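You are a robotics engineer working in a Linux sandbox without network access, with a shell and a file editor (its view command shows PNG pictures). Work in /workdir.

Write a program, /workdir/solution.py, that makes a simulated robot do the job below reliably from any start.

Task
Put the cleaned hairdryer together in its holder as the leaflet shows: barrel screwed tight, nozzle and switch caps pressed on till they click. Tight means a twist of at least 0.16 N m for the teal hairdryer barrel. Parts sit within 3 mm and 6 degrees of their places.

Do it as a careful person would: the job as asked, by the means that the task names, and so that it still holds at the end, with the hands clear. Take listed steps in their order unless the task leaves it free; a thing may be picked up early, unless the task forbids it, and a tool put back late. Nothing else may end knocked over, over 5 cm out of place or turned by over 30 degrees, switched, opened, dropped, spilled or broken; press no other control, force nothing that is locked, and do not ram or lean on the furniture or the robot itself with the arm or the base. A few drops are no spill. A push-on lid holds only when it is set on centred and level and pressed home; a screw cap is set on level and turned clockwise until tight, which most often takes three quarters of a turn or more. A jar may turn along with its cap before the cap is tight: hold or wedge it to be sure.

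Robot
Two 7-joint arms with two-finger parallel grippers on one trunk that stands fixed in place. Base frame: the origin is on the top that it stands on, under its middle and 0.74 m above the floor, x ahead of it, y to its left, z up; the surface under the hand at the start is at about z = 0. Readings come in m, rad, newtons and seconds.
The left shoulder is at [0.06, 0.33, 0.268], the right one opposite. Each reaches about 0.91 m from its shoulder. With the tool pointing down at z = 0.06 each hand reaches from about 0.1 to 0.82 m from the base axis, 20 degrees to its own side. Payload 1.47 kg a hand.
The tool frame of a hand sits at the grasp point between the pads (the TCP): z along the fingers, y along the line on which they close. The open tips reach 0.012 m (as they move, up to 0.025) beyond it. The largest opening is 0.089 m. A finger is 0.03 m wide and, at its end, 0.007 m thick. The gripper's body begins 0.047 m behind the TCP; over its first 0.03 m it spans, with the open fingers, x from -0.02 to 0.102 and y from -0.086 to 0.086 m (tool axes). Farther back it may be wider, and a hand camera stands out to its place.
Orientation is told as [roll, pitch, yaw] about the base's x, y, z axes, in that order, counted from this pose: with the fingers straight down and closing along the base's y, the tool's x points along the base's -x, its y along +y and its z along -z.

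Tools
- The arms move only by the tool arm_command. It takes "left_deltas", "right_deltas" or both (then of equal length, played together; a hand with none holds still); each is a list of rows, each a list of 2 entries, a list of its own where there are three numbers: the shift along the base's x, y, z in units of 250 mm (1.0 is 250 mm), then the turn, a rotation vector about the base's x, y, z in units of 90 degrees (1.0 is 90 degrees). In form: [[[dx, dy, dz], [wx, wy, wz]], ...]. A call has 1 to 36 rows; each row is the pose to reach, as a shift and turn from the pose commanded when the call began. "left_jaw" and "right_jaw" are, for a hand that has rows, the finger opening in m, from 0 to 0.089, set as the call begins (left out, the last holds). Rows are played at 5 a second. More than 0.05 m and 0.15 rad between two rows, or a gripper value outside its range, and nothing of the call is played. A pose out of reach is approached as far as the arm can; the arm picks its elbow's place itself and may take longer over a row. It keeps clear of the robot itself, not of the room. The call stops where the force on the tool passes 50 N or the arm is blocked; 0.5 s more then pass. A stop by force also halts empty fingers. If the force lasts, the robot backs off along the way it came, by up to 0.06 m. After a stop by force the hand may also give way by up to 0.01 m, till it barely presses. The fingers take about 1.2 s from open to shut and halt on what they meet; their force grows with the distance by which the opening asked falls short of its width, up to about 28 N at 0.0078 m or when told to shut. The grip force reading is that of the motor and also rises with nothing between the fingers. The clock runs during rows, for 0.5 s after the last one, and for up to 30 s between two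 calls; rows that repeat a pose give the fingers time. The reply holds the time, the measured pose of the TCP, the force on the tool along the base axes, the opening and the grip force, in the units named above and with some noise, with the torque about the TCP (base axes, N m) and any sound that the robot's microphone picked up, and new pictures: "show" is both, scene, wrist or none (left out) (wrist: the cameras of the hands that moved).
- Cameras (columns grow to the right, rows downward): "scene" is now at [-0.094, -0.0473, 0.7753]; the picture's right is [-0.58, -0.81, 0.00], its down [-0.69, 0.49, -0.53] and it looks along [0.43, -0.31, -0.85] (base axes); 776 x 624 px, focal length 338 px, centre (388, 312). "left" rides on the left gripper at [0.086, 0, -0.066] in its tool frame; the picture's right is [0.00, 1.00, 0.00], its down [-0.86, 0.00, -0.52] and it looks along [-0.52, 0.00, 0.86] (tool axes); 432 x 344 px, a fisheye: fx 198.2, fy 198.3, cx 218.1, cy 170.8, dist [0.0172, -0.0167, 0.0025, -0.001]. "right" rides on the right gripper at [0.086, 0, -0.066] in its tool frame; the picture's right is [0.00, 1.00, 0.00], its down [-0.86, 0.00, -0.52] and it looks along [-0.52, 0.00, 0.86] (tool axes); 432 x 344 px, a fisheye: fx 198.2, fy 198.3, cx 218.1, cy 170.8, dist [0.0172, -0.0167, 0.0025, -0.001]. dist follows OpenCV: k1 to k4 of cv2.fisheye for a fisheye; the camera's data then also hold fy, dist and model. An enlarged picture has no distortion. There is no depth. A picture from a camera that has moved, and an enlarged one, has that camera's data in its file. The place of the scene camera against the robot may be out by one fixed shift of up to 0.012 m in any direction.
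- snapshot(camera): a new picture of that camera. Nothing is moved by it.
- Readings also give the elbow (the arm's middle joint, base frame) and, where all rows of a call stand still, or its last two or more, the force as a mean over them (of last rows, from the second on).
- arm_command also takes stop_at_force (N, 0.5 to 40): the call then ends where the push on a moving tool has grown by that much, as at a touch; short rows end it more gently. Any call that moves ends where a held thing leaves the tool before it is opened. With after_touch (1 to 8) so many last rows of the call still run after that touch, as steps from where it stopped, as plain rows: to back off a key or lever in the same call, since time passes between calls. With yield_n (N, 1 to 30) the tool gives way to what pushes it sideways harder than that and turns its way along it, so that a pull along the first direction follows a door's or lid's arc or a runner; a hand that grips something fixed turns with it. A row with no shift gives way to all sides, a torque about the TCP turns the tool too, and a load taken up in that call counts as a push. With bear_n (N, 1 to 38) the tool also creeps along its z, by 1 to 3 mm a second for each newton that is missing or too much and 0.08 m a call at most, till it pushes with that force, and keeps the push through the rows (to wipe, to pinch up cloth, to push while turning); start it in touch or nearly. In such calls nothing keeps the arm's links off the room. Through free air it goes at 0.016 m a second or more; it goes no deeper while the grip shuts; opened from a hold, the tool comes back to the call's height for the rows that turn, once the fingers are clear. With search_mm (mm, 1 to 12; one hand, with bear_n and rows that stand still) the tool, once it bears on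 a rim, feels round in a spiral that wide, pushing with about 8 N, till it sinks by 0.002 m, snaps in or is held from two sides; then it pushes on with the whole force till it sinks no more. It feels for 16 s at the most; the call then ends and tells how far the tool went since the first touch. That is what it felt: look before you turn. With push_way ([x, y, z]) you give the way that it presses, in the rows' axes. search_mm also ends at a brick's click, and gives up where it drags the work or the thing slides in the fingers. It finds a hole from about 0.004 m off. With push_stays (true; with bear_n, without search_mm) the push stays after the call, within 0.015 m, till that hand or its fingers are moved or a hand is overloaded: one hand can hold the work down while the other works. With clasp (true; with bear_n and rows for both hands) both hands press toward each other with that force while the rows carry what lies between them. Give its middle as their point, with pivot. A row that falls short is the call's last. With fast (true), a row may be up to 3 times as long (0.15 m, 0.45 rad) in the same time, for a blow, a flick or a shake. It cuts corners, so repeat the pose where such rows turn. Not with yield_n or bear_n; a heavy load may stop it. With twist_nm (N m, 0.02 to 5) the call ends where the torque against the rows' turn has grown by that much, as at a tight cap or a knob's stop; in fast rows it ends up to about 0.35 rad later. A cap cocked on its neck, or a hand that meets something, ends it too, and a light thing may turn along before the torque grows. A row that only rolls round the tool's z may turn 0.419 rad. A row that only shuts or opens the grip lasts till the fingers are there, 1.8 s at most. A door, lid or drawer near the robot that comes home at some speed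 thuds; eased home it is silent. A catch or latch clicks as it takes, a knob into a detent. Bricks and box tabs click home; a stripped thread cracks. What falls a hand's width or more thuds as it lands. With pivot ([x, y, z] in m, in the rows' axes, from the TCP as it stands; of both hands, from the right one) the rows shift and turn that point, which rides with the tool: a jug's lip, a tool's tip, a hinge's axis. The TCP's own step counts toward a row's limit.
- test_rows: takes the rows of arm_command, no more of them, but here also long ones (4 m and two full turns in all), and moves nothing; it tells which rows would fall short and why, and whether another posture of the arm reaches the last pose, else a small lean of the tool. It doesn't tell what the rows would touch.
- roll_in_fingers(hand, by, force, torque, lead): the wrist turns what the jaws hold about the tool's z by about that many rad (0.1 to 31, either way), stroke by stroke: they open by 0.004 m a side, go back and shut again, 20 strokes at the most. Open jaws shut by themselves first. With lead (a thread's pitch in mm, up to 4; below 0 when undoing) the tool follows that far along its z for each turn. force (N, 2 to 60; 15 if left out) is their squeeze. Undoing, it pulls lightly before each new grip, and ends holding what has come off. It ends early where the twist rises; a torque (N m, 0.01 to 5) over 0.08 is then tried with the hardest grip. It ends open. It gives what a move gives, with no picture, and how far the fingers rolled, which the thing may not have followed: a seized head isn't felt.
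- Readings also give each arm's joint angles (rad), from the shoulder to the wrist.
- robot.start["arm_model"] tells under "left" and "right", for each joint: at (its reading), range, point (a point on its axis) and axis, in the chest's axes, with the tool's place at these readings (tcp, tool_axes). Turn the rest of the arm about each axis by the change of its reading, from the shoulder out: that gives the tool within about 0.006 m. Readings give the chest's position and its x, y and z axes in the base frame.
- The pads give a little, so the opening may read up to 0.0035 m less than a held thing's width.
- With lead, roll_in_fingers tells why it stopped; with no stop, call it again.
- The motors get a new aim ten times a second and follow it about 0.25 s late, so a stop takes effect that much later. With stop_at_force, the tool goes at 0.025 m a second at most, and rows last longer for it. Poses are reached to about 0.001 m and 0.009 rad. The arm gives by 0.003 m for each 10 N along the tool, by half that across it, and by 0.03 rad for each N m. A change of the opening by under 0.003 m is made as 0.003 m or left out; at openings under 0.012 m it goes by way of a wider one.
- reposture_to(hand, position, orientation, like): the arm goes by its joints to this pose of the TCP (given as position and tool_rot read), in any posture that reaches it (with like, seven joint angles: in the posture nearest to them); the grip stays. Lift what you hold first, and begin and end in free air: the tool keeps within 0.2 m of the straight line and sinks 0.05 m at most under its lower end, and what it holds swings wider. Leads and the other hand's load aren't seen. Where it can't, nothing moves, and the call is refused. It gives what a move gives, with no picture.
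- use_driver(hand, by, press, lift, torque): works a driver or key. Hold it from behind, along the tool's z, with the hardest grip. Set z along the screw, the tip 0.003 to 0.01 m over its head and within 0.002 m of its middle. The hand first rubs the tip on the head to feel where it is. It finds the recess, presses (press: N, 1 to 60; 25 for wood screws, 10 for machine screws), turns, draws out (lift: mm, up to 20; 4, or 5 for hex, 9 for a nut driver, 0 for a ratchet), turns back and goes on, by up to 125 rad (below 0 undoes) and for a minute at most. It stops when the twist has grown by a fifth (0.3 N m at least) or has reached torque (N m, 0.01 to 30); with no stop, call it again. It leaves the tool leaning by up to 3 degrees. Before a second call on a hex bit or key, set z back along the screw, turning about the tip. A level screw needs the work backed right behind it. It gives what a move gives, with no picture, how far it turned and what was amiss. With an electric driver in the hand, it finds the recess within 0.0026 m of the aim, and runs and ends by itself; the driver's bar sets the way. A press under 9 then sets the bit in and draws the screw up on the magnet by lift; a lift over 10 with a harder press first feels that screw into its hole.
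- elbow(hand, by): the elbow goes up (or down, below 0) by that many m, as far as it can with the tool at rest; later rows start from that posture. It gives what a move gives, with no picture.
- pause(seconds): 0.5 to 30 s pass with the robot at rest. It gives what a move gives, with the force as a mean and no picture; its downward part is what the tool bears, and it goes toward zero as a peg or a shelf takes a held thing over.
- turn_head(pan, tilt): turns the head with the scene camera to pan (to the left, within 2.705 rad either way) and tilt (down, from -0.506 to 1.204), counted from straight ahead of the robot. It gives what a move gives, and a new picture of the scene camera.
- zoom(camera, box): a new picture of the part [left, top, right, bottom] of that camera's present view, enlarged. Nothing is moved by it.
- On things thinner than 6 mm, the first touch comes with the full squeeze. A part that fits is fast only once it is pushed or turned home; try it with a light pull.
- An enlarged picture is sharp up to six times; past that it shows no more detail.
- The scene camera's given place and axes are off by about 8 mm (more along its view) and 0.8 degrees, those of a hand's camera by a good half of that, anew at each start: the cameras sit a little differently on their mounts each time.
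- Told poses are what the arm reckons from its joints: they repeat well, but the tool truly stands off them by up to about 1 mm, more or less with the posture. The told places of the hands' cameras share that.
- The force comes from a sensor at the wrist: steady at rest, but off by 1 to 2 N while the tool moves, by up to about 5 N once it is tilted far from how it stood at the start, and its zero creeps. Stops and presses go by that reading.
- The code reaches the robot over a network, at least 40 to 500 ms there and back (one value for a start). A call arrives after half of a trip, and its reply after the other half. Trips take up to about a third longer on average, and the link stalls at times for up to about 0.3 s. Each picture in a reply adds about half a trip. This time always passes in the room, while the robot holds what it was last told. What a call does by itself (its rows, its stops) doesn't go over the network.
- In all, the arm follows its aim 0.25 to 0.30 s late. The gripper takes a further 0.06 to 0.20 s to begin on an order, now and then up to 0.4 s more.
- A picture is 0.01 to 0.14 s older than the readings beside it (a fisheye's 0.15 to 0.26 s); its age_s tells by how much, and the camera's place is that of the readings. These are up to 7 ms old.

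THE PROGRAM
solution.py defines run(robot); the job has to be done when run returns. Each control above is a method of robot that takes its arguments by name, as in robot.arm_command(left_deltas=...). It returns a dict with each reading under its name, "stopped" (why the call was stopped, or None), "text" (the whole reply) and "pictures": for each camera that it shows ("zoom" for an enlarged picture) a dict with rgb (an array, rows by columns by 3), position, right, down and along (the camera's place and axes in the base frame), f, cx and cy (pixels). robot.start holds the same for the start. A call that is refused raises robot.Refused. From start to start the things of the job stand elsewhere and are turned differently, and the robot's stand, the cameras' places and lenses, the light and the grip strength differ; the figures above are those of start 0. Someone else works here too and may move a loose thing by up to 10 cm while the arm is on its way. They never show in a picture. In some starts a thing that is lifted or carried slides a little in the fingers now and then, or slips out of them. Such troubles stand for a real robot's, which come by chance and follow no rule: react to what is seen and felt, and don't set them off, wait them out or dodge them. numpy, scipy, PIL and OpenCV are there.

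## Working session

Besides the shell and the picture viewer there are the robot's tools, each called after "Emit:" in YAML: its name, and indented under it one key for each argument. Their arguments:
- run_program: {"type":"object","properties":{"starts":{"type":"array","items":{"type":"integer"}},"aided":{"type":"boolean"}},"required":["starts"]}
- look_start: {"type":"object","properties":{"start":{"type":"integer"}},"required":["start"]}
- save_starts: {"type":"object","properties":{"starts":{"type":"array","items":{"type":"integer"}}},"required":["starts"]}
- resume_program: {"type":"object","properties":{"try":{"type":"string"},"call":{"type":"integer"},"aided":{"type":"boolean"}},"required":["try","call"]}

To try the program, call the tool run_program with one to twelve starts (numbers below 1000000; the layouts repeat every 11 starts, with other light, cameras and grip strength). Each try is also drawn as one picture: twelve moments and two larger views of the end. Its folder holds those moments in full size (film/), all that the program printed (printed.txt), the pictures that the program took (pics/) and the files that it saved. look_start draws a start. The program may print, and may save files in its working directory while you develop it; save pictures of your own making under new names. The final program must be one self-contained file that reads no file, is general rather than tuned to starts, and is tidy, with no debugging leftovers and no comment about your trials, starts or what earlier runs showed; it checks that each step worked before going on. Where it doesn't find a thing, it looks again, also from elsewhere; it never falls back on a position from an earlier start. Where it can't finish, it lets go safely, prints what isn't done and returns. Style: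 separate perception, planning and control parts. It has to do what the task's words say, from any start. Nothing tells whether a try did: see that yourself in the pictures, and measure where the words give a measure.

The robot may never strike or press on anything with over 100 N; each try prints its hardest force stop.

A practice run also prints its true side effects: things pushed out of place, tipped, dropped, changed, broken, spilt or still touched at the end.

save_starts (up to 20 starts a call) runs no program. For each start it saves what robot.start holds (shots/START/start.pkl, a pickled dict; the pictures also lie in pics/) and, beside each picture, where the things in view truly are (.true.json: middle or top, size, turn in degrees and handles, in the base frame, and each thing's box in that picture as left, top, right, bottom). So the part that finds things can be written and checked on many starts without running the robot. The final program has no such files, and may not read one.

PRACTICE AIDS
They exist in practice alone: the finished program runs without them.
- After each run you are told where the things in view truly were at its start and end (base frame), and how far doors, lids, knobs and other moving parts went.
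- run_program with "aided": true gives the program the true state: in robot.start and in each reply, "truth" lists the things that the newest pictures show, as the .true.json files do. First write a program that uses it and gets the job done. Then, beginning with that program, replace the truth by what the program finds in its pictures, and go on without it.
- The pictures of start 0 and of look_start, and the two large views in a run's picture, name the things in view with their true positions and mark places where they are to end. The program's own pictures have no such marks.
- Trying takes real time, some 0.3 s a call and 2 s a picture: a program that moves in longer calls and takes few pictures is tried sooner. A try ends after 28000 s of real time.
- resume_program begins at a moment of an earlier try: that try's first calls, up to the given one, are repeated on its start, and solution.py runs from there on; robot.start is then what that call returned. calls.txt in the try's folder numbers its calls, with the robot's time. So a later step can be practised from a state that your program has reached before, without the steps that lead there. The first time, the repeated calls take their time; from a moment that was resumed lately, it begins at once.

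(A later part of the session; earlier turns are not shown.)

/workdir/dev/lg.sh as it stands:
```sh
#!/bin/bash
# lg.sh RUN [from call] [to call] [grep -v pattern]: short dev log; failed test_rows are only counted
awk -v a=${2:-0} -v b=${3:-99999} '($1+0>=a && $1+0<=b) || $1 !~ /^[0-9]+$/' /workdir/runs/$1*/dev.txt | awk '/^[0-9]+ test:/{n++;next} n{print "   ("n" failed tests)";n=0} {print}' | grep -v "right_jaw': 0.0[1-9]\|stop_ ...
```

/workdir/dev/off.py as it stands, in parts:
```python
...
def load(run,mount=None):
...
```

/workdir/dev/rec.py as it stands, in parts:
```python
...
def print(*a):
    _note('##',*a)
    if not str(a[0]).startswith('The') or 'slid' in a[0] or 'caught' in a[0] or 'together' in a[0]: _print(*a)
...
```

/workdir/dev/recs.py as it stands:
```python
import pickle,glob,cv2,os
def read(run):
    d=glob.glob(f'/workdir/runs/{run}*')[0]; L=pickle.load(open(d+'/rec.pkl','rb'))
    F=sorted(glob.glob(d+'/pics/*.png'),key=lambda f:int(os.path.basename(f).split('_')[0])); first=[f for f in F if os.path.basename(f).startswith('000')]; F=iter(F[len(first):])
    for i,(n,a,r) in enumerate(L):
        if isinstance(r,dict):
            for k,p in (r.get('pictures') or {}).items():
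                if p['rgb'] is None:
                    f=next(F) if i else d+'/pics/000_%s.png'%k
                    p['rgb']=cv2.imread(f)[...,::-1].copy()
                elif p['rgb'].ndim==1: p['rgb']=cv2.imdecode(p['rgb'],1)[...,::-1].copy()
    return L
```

```bash
cd /workdir && for r in 23 13; do echo "== $r"; N=900 W=190 dev/lg.sh 025_start$r 0 999 | grep "TUMBLED\|no tumble\|FOUND\|SET\|setback\|##\|Error\|REPOST\|50 N\|blocked\|passed\|LOOKED" ; done; grep -h "50" runs/025_start*/dev.txt | grep stopped | grep -v "as much as" | cut -c1-330
```

```text
== 23
73 setback moved from its place: grille
92 TUMBLED filter 90 2
108 FOUND filter (array([379.5  -520.42 10.45]) 0 0) TRUTH ([0.378 -0.52 0.011] 0 -40.0)
135 setback moved from its place: grille
177 TUMBLED motor 90 2
186 FOUND motor (array([188.07 -566.77 22.61]) 110 -146) TRUTH ([0.188 -0.566 0.022] 108 -7.0)
192 LOOKED
224 setback the motor is not where it was
233 FOUND motor (array([188.2  -566.71 22.61]) 110 -146) TRUTH ([0.188 -0.566 0.022] 108 -7.0)
239 LOOKED
260 SET 0 TRUTH ([0.193 -0.552 0.033] 0 135.0)
292 TUMBLED coil 90 2
305 NOT FOUND coil
308 FOUND coil None TRUTH ([0.251 -0.646 0.019] 90 -177.0)
315 LOOKED
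388 TUMBLED sleeve 90 2
404 FOUND sleeve (array([411.29 -451.58 21.1]) 90 -150) TRUTH ([0.41 -0.451 0.021] 90 120.0)
411 LOOKED
434 SET 0 TRUTH ([0.146 -0.648 0.046] 0 -75.0)
435 no tumble grille
468 TUMBLED nozzle 90 2
484 FOUND nozzle (array([307.95 -465.04 20.41]) 118 -128) TRUTH ([0.308 -0.465 0.02] 118 142.0)
490 LOOKED
512 SET 25 TRUTH ([0.322 -0.488 0.031] 0 9.0)
528 FOUND nozzle (array([322.67 -488.23 31.]) 0 0) TRUTH ([0.322 -0.488 0.031] 0 9.0)
546 NOT FOUND coil
559 setback moved from its place: coil
603 cmd {} [266.2 -624. 54.6] F [0.5 0.1 0.1] T [0.0 0.1 -0.02] w 0.016 q7 -0.651 [stops so far: 1 the hardest at 50 N stopped in row 9 : the force on the tool passed its limit at 50 N (the 
603 setback the arm was stopped in row 9 : the force on the tool passed its limit at 50 N (the readings are from after the stop); 
604 cmd {right_jaw: 0.0} [266.4 -623.6 54.7] F [0.5 -0.2 0.0] T [0.03 0.11 -0.03] w 0.016 q7 -0.651 [stops so far: 1 the hardest at 50 N]
607 cmd {} [255.1 -645. 55.9] F [0.2 0.2 0.4] T [0.0 0.03 0.0] w 0.016 q7 -0.579 [stops so far: 1 the hardest at 50 N]
608 cmd {stop_at_force: 4} [254.2 -644.6 40.5] F [0.2 -0.2 0.5] T [0.05 0.02 -0.02] w 0.016 q7 -0.518 [heard: thud thud thud stops so far: 1 the hardest at 50 N]
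609 cmd {stop_at_force: 4} [255. -644.6 30.7] F [0.6 -0.4 1.1] T [0.09 0.05 -0.06] w 0.016 q7 -0.487 [stops so far: 1 the hardest at 50 N "stopped in row 8 : TOUCH; 
611 cmd {} [254.9 -644.5 55.6] F [0.4 -0.2 0.3] T [0.04 0.06 -0.03] w 0.0301 q7 -0.569 [stops so far: 1 the hardest at 50 N]
612 cmd {} [321.5 -531.5 270.1] F [0.1 -0.2 -0.1] T [0.03 0.03 0.0] w 0.0301 q7 -1.407 [stops so far: 1 the hardest at 50 N]
616 cmd {} [290.4 -625.3 270.2] F [0.3 -0.3 0.2] T [0.05 0.06 -0.03] w 0.0301 q7 -1.073 [stops so far: 1 the hardest at 50 N]
618 cmd {} [289.3 -625.4 87.8] F [0.3 -0.1 0.3] T [0.03 0.05 -0.02] w 0.0301 q7 -0.583 [stops so far: 1 the hardest at 50 N]
620 cmd {} [290.8 -627.1 88.9] F [0.2 0.0 0.5] T [0.02 0.02 -0.01] w 0.0301 q7 -0.585 [stops so far: 1 the hardest at 50 N]
624 cmd {right_jaw: 0.0} [255.1 -645.3 31.] F [0.1 -0.5 0.5] T [0.08 0.02 -0.04] w 0.016 q7 -0.463 [stops so far: 1 the hardest at 50 N]
626 cmd {} [254.3 -645. 58.9] F [0.3 -0.3 0.3] T [0.05 0.05 -0.03] w 0.016 q7 -0.562 [stops so far: 1 the hardest at 50 N]
627 cmd {} [254.3 -644.7 32.8] F [0.6 -0.3 0.2] T [0.04 0.09 -0.04] w 0.016 q7 -0.468 [stops so far: 1 the hardest at 50 N]
629 cmd {} [255. -644.7 57.8] F [0.2 -0.3 0.3] T [0.05 0.05 -0.04] w 0.0295 q7 -0.552 [stops so far: 1 the hardest at 50 N]
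629 TUMBLED red cap 90 2
630 cmd {} [322.1 -530.5 270.7] F [0.1 -0.3 -0.1] T [0.05 0.02 -0.01] w 0.0295 q7 -1.442 [stops so far: 1 the hardest at 50 N]
631 cmd {} [117.3 -624.5 268.8] F [0.3 -0.2 0.2] T [0.05 0.05 -0.01] w 0.0295 q7 -0.272 [stops so far: 1 the hardest at 50 N]
633 cmd {} [214. -587.2 270.7] F [0.4 -0.1 0.2] T [0.04 0.08 -0.01] w 0.0295 q7 -0.358 [stops so far: 1 the hardest at 50 N]
635 cmd {} [292.6 -518.9 269.6] F [0.2 -0.1 0.1] T [0.03 0.04 0.0] w 0.0295 q7 -0.45 [stops so far: 1 the hardest at 50 N]
637 cmd {} [316.6 -537.9 270.] F [0.3 0.0 0.4] T [0.04 0.08 -0.02] w 0.0295 q7 -0.552 [stops so far: 1 the hardest at 50 N]
639 cmd {} [229.6 -612.6 270.3] F [0.2 -0.1 0.0] T [0.04 0.05 -0.02] w 0.0295 q7 -0.464 [stops so far: 1 the hardest at 50 N]
641 cmd {} [122.8 -654.7 269.8] F [0.3 -0.3 0.4] T [0.09 0.07 -0.02] w 0.0295 q7 -0.379 [stops so far: 1 the hardest at 50 N]
643 cmd {} [122.2 -654.3 269.7] F [0.2 -0.1 0.0] T [0.02 0.04 0.0] w 0.0295 q7 -0.262 [stops so far: 1 the hardest at 50 N]
644 cmd {} [250.4 -646.7 271.2] F [0.1 0.0 0.1] T [0.02 0.02 -0.01] w 0.0295 q7 -0.29 [stops so far: 1 the hardest at 50 N]
645 FOUND red cap (array([248.4  -649.62 8.]) 90 46) TRUTH ([0.247 -0.649 0.007] 0 -106.0)
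646 cmd {} [230.5 -612.4 268.9] F [0.3 0.1 0.1] T [0.0 0.04 -0.01] w 0.0295 q7 -0.34 [stops so far: 1 the hardest at 50 N]
649 no tumble blue cap
650 cmd {} [59.3 -630.1 270.6] F [0.0 -0.3 0.4] T [0.07 0.01 -0.01] w 0.0295 q7 -0.248 [stops so far: 1 the hardest at 50 N]
650 ## Not done: housing filter motor coil sleeve barrel grille nozzle red cap blue cap.
== 13
52 no tumble filter
75 TUMBLED motor 116 12
91 FOUND motor (array([210.94 -593.51 22.61]) 110 -155) TRUTH ([0.21 -0.593 0.022] 109 -48.0)
97 LOOKED
119 SET 0 TRUTH ([0.212 -0.583 0.033] 0 165.0)
127 setback the coil is not where it was
153 TUMBLED coil 116 45
169 FOUND coil (array([398.99 -562.68 18.2]) 90 -119) TRUTH ([0.398 -0.562 0.019] 90 -32.0)
176 LOOKED
190 setback the coil is not where it was
203 NOT FOUND coil
206 FOUND coil None TRUTH ([0.398 -0.562 0.019] 90 -32.0)
213 LOOKED
218 cmd {} [428.3 -525.6 263.8] F [-0.6 0.1 0.3] T [0.0 -0.08 0.01] w 0.0545 q7 -0.016 [the right wrist leant on something up to 213 N stops so far: 1 stopped in row 20 : the arm was blocked
218 setback the arm was stopped in row 20 : the arm was blocked; 
223 cmd {} [427.5 -526.2 265.1] F [-0.3 0.4 -0.3] T [0.0 -0.02 0.04] w 0.0545 q7 -0.019 [the right wrist leant on something up to 73 N stops so far: 2 stopped in row 9 : the arm was blocked;
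223 setback the arm was stopped in row 9 : the arm was blocked; 
228 cmd {} [428.4 -526.2 262.6] F [-0.2 0.1 0.1] T [0.01 -0.04 0.02] w 0.0545 q7 -0.028 [the right wrist leant on something up to 17 N stops so far: 3 the hardest at 50 N stopped in row 9 : 
228 setback the arm was stopped in row 9 : the force on the tool passed its limit at 50 N (the readings are from after the stop); 
229 cmd {} [349.3 -487.1 269.5] F [0.0 0.2 -0.2] T [-0.03 0.0 0.01] w 0.0545 q7 0.093 [the right wrist leant on something up to 9 N stops so far: 3 the hardest at 50 N]
233 cmd {} [429. -281.6 270.1] F [0.0 -0.1 -0.2] T [0.0 -0.01 0.02] w 0.0545 q7 2.238 [stops so far: 3 the hardest at 50 N]
235 cmd {} [333.7 -144.9 270.2] F [-0.1 0.2 0.0] T [-0.03 -0.03 0.01] w 0.0545 q7 1.82 [stops so far: 3 the hardest at 50 N]
236 cmd {} [233.7 -574. 269.1] F [0.0 0.1 0.0] T [-0.02 0.0 0.01] w 0.0545 q7 0.222 [stops so far: 3 the hardest at 50 N]
238 cmd {} [308. -499.4 269.9] F [-0.2 0.1 0.0] T [-0.02 -0.04 0.01] w 0.0545 q7 0.141 [stops so far: 3 the hardest at 50 N]
240 cmd {} [350.1 -404.7 269.9] F [0.0 -0.1 0.0] T [0.01 -0.01 0.01] w 0.0545 q7 0.058 [stops so far: 3 the hardest at 50 N]
242 cmd {} [379.2 -413. 270.8] F [-0.2 -0.2 0.0] T [0.01 -0.03 0.02] w 0.0545 q7 0.072 [stops so far: 3 the hardest at 50 N]
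244 cmd {} [332.4 -516.8 269.4] F [-0.2 0.3 -0.1] T [-0.05 -0.03 0.0] w 0.0545 q7 0.162 [stops so far: 3 the hardest at 50 N]
246 cmd {} [252.2 -597.7 270.] F [0.0 0.1 -0.2] T [-0.03 -0.01 0.01] w 0.0545 q7 0.255 [stops so far: 3 the hardest at 50 N]
248 cmd {} [252.3 -598.3 270.6] F [-0.1 -0.1 -0.2] T [0.01 -0.01 0.01] w 0.0545 q7 0.18 [stops so far: 3 the hardest at 50 N]
249 cmd {} [428.3 -281.8 270.2] F [-0.1 0.1 -0.2] T [-0.03 -0.02 0.04] w 0.0545 q7 2.309 [stops so far: 3 the hardest at 50 N]
250 cmd {} [429.1 -281.5 67.5] F [-0.1 -0.1 0.1] T [0.04 -0.03 0.05] w 0.0545 q7 2.902 [stops so far: 3 the hardest at 50 N]
252 cmd {} [428.3 -281.1 68.5] F [-0.3 0.1 -0.1] T [-0.01 -0.05 0.07] w 0.0545 q7 2.901 [stops so far: 3 the hardest at 50 N]
256 cmd {right_jaw: 0.0} [428.9 -338.7 28.4] F [-0.2 0.1 0.2] T [0.0 -0.02 0.04] w 0.0439 q7 2.923 [stops so far: 3 the hardest at 50 N]
258 cmd {} [309.9 -539.2 143.8] F [0.0 0.3 -0.3] T [-0.05 0.0 0.01] w 0.0439 q7 2.22 [stops so far: 3 the hardest at 50 N]
259 cmd {} [84.2 -657.1 65.3] F [-0.2 0.3 -0.4] T [-0.05 -0.03 0.02] w 0.0439 q7 1.977 [stops so far: 3 the hardest at 50 N]
260 cmd {} [133.9 -700.5 98.8] F [-0.2 0.2 -0.4] T [-0.03 -0.04 -0.03] w 0.0439 q7 1.724 [stops so far: 3 the hardest at 50 N]
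261 cmd {} [133.9 -698.9 72.7] F [-0.3 -0.1 -0.1] T [0.0 -0.02 0.0] w 0.0439 q7 1.637 [stops so far: 3 the hardest at 50 N]
263 cmd {} [133.5 -699.2 97.3] F [-0.6 -0.1 -0.3] T [0.01 -0.09 -0.02] w 0.0559 q7 1.592 [stops so far: 3 the hardest at 50 N]
263 TUMBLED grille 116 45
264 cmd {} [2.8 -654.9 270.7] F [0.0 0.2 -0.1] T [-0.02 -0.01 0.01] w 0.0559 q7 1.965 [stops so far: 3 the hardest at 50 N]
265 REPOSTURE {hand: right position: [np.float64(0.002696101369913002) np.float64(-0.6549865584940288) np.float64(0.27)] orientation: [np.float64(1.1102230246251565e-16) np.float64(0.0) np.f
267 cmd {} [34.2 -628.3 269.7] F [-0.3 -0.2 -0.1] T [0.02 -0.05 0.02] w 0.0559 q7 0.003 [stops so far: 3 the hardest at 50 N]
269 cmd {} [138.2 -620.1 269.9] F [-0.4 0.0 -0.2] T [-0.01 -0.06 0.02] w 0.0559 q7 -0.08 [stops so far: 3 the hardest at 50 N]
271 cmd {} [232.4 -575.1 270.2] F [-0.2 0.1 -0.1] T [-0.02 -0.04 0.02] w 0.0559 q7 -0.145 [stops so far: 3 the hardest at 50 N]
273 cmd {} [249.5 -600.7 269.7] F [-0.1 0.4 -0.2] T [-0.07 -0.02 0.01] w 0.0559 q7 -0.211 [stops so far: 3 the hardest at 50 N]
275 cmd {} [145.4 -648.9 270.4] F [0.1 0.3 0.0] T [-0.04 0.01 0.01] w 0.0559 q7 -0.124 [stops so far: 3 the hardest at 50 N]
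277 cmd {} [32. -658.2 270.4] F [0.1 0.0 0.1] T [0.0 -0.01 0.02] w 0.0559 q7 -0.052 [stops so far: 3 the hardest at 50 N]
279 cmd {} [30.4 -658.6 269.9] F [-0.1 0.0 -0.1] T [0.0 -0.02 0.01] w 0.0559 q7 -0.026 [stops so far: 3 the hardest at 50 N]
280 cmd {} [156.1 -685.9 269.5] F [-0.1 0.4 -0.1] T [-0.05 -0.01 0.02] w 0.0559 q7 -0.073 [stops so far: 3 the hardest at 50 N]
281 FOUND grille (array([134.12 -697.84 7.7]) 0 0) TRUTH None
282 cmd {} [145.6 -649. 269.4] F [0.0 0.2 -0.4] T [-0.02 -0.01 0.02] w 0.0559 q7 -0.099 [stops so far: 3 the hardest at 50 N]
282 no tumble nozzle
291 no tumble red cap
291 no tumble blue cap
292 cmd {} [59.3 -629.7 270.5] F [-0.4 0.0 -0.2] T [0.0 -0.07 0.02] w 0.0559 q7 -0.047 [stops so far: 3 the hardest at 50 N]
292 ## Not done: housing filter motor coil sleeve barrel grille nozzle red cap blue cap.
228   cmd {} [ 428.4 -526.2  262.6] F [-0.2, 0.1, 0.1] T [0.01, -0.04, 0.02] w 0.0545 q7 -0.028 ['the right wrist leant on something, up to 17 N', 'stops so far: 3, the hardest at 50 N', 'stopped in row 9 (right hand): the force on the tool passed its limit at 50 N (the readings are from after the stop); the commanded pose is no
228 setback the arm was stopped in row 9 (right hand): the force on the tool passed its limit at 50 N (the readings are from after the stop); the commanded pose is now the measured one
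603   cmd {} [ 266.2 -624.    54.6] F [0.5, 0.1, 0.1] T [0.0, 0.1, -0.02] w 0.016 q7 -0.651 ['stops so far: 1, the hardest at 50 N', 'stopped in row 9 (right hand): the force on the tool passed its limit at 50 N (the readings are from after the stop); the commanded pose is now the measured one']
603 setback the arm was stopped in row 9 (right hand): the force on the tool passed its limit at 50 N (the readings are from after the stop); the commanded pose is now the measured one
```

```bash
cd /workdir && sed -i 's/^awk -v a=\(.*\) | awk/awk -v a=\1 | sed -E "s\/.stops so far[^]]*N.,? ?\/\/" | grep -v "cmd {} .*\\[\\]$" | awk/' dev/lg.sh && N=900 W=150 dev/lg.sh 025_start23 43 135 | grep "grille"; grep -h "overview" runs/025_start23/dev.txt | head -4 | cut -c1-200; cd dev; cat view.py; cat > v1.py <<'E'
from off import *
ims=[]
for run,idx in (('025_start23',(189,191,192,312,314,315,408,411,487,490)),('025_start13',(173,176))):
    L,V,T=load(run)
    ims+=[(str(i),V[i].rgb) for i in idx if i in V]
print([n for n,_ in ims])
cv2.imwrite('/workdir/pics/v.png',np.vstack([np.hstack([cv2.resize(im,(330,330)) for _,im in ims[r*5:r*5+5]]) for r in range(len(ims)//5)])[...,::-1])
E
python3 v1.py
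```

```text
51 laid grille 15 [443.06 -39.11 7.7] tilt 0 share 0.85 c 0.72
51 laid grille 15 [-22.87 33.69 22.1] tilt 90 share 0.67 c 0.70
51 laid grille 15 [-4.03 33.7 22.1] tilt 90 share 0.82 c 0.77
73 laid grille 6 [-26.75 34.14 22.1] tilt 90 share 0.69 c 0.61
73 laid grille 6 [-31.86 33.79 22.1] tilt 90 share 0.67 c 0.69
73 setback moved from its place: grille
135 laid grille 6 [-4.24 33.9 22.1] tilt 90 share 0.80 c 0.76
135 laid grille 6 [-36.81 33.63 22.1] tilt 90 share 0.64 c nan
135 laid grille 6 [-36.81 33.63 22.1] tilt 90 share 0.64 c nan
135 setback moved from its place: grille
60 overview [('housing', 0.68), ('filter', 0.91), ('motor', 0.68), ('grille', 0.02)]
79 overview [('housing', 0.45), ('filter', 0.94), ('motor', 0.77), ('sleeve', 0.64), ('barrel', 0.38), ('nozzle', nan), ('red cap', 0.52)]
122 overview [('housing', 0.7), ('motor', 0.81), ('grille', 0.05)]
149 overview [('housing', 0.7), ('motor', 0.77), ('grille', -0.04)]
import pickle,sys,numpy as np,cv2
from PIL import Image, ImageDraw
def sheet(ims,names,out,cols=4,scale=1):
    w=max(i.shape[1] for i in ims);h=max(i.shape[0] for i in ims)
    w=int(w*scale);h=int(h*scale)
    W=Image.new('RGB',(w*min(cols,len(ims)),h*((len(ims)+cols-1)//cols)))
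    d=ImageDraw.Draw(W)
    for i,(im,n) in enumerate(zip(ims,names)):
        I=Image.fromarray(im)
        if scale!=1: I=I.resize((int(im.shape[1]*scale),int(im.shape[0]*scale)),Image.LANCZOS)
        W.paste(I,((i%cols)*w,(i//cols)*h)); d.text(((i%cols)*w+3,(i//cols)*h+3),str(n),fill=(255,255,0))
    W.save(out)
if __name__=='__main__':
    L=pickle.load(open(sys.argv[1],'rb'))
    idx=eval(sys.argv[2]) if len(sys.argv)>2 else range(len(L))
    sheet([L[i]['pic']['rgb'] for i in idx],[f"{i} {L[i]['name']} f={L[i]['pic']['f']:.0f}" for i in idx],'/workdir/pics/v.png',cols=int(sys.argv[3]) if len(sys.argv)>3 else 4,scale=float(sys.argv[4]) if len(sys.argv)>4 else 1)
['192', '315', '411', '490', '176']
```

```bash
cd /workdir/dev; sed -i 's/(189,191,192,312,314,315,408,411,487,490)/(190,192,313,315,409,411,488,490)/; s/(173,176)/(174,176)/' v1.py; python3 v1.py
```

```text
['190', '192', '313', '315', '409', '411', '488', '490', '174', '176']
```

View /workdir/pics/v.png

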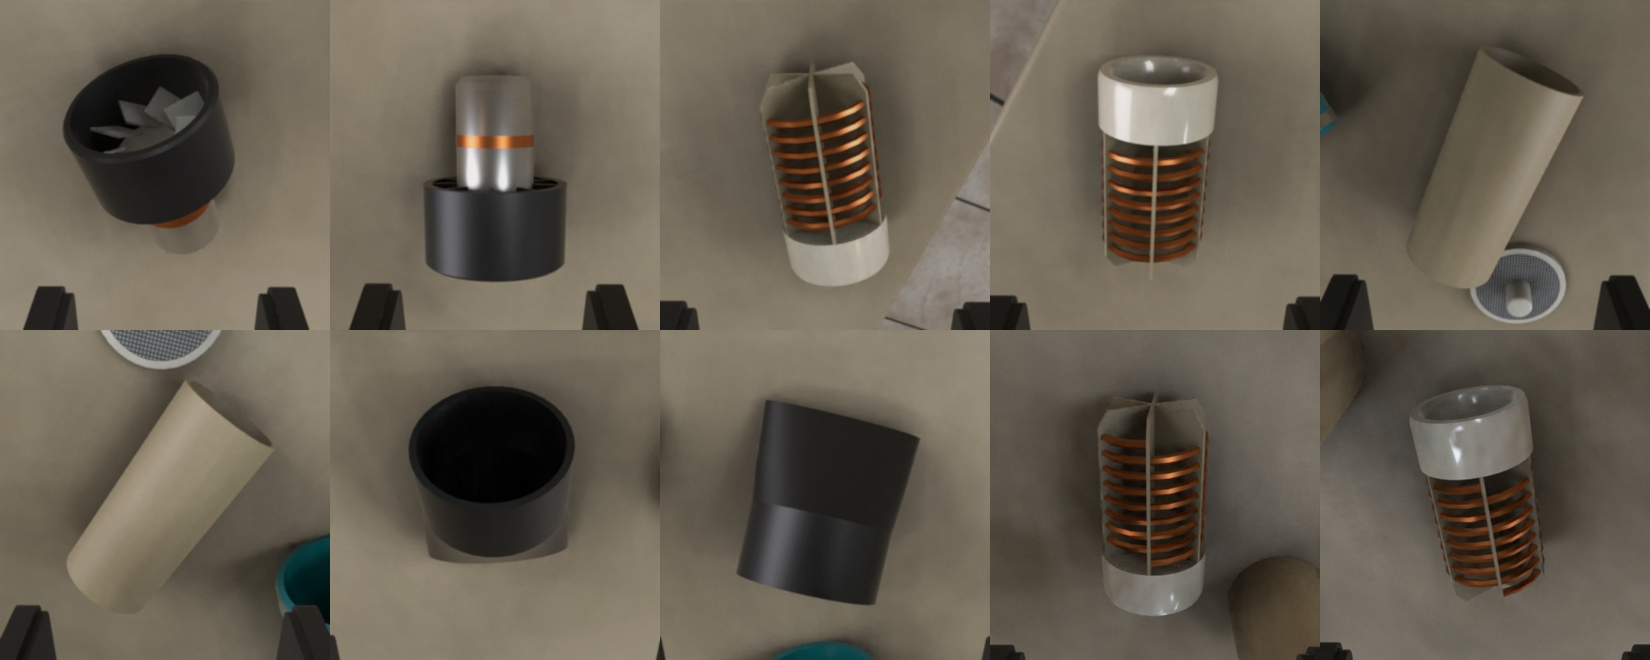

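View /workdir/shots/9/pics/000_scene.png

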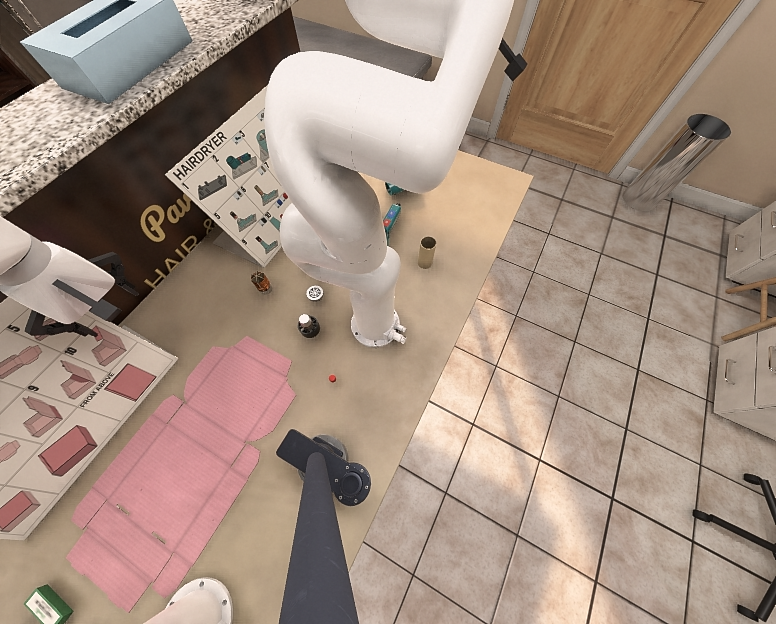

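```bash
cd /workdir && ls && ls src dev && wc -l src/* && cat dev/build.sh
```

```text
__pycache__
dev
pics
runs
shots
solution.py
src
src_022
start0
dev:
M1.pkl
Q1.pkl
Q2.pkl
base.py
build.sh
cal_016.pkl
cal_017_start26.pkl
cal_017_start27.pkl
cal_017_start34.pkl
dims.py
e1.py
e10.py
e2.py
e3.py
e4.py
e5.py
e6.py
e7.py
e8.py
e9.py
ed.py
exp1.py
kin.py
lg.sh
lib.py
m1.py
m2.py
m3.py
m4.py
m5.py
m6.py
m7.py
m8.py
meas.py
mech.py
model1.py
off.py
p1.py
p2.py
p3.py
p4.py
pr.sh
q.py
rec.py
recs.py
replay.py
rv.py
s1.py
t1.py
t10.py
t11.py
t12.py
t13.py
t14.py
t2.py
t3.py
t4.py
t5.py
t6.py
t7.py
t8.py
t9.py
tr.py
v1.py
view.py

src:
a_base.py
b_shapes.py
c_vision.py
d_scene.py
e_plan.py
f_arm.py
g_scout.py
h_hand.py
i_job.py
  111 src/a_base.py
  273 src/b_shapes.py
  404 src/c_vision.py
  115 src/d_scene.py
  359 src/e_plan.py
  158 src/f_arm.py
  129 src/g_scout.py
  155 src/h_hand.py
  111 src/i_job.py
 1815 total
#!/bin/bash
cd /workdir
if [ "$1" = clean ]; then cat src/[a-z]_*.py > solution.py; else cat src/[a-z]_*.py dev/rec.py > solution.py; fi
python3 -m py_compile solution.py && wc -l solution.py
```

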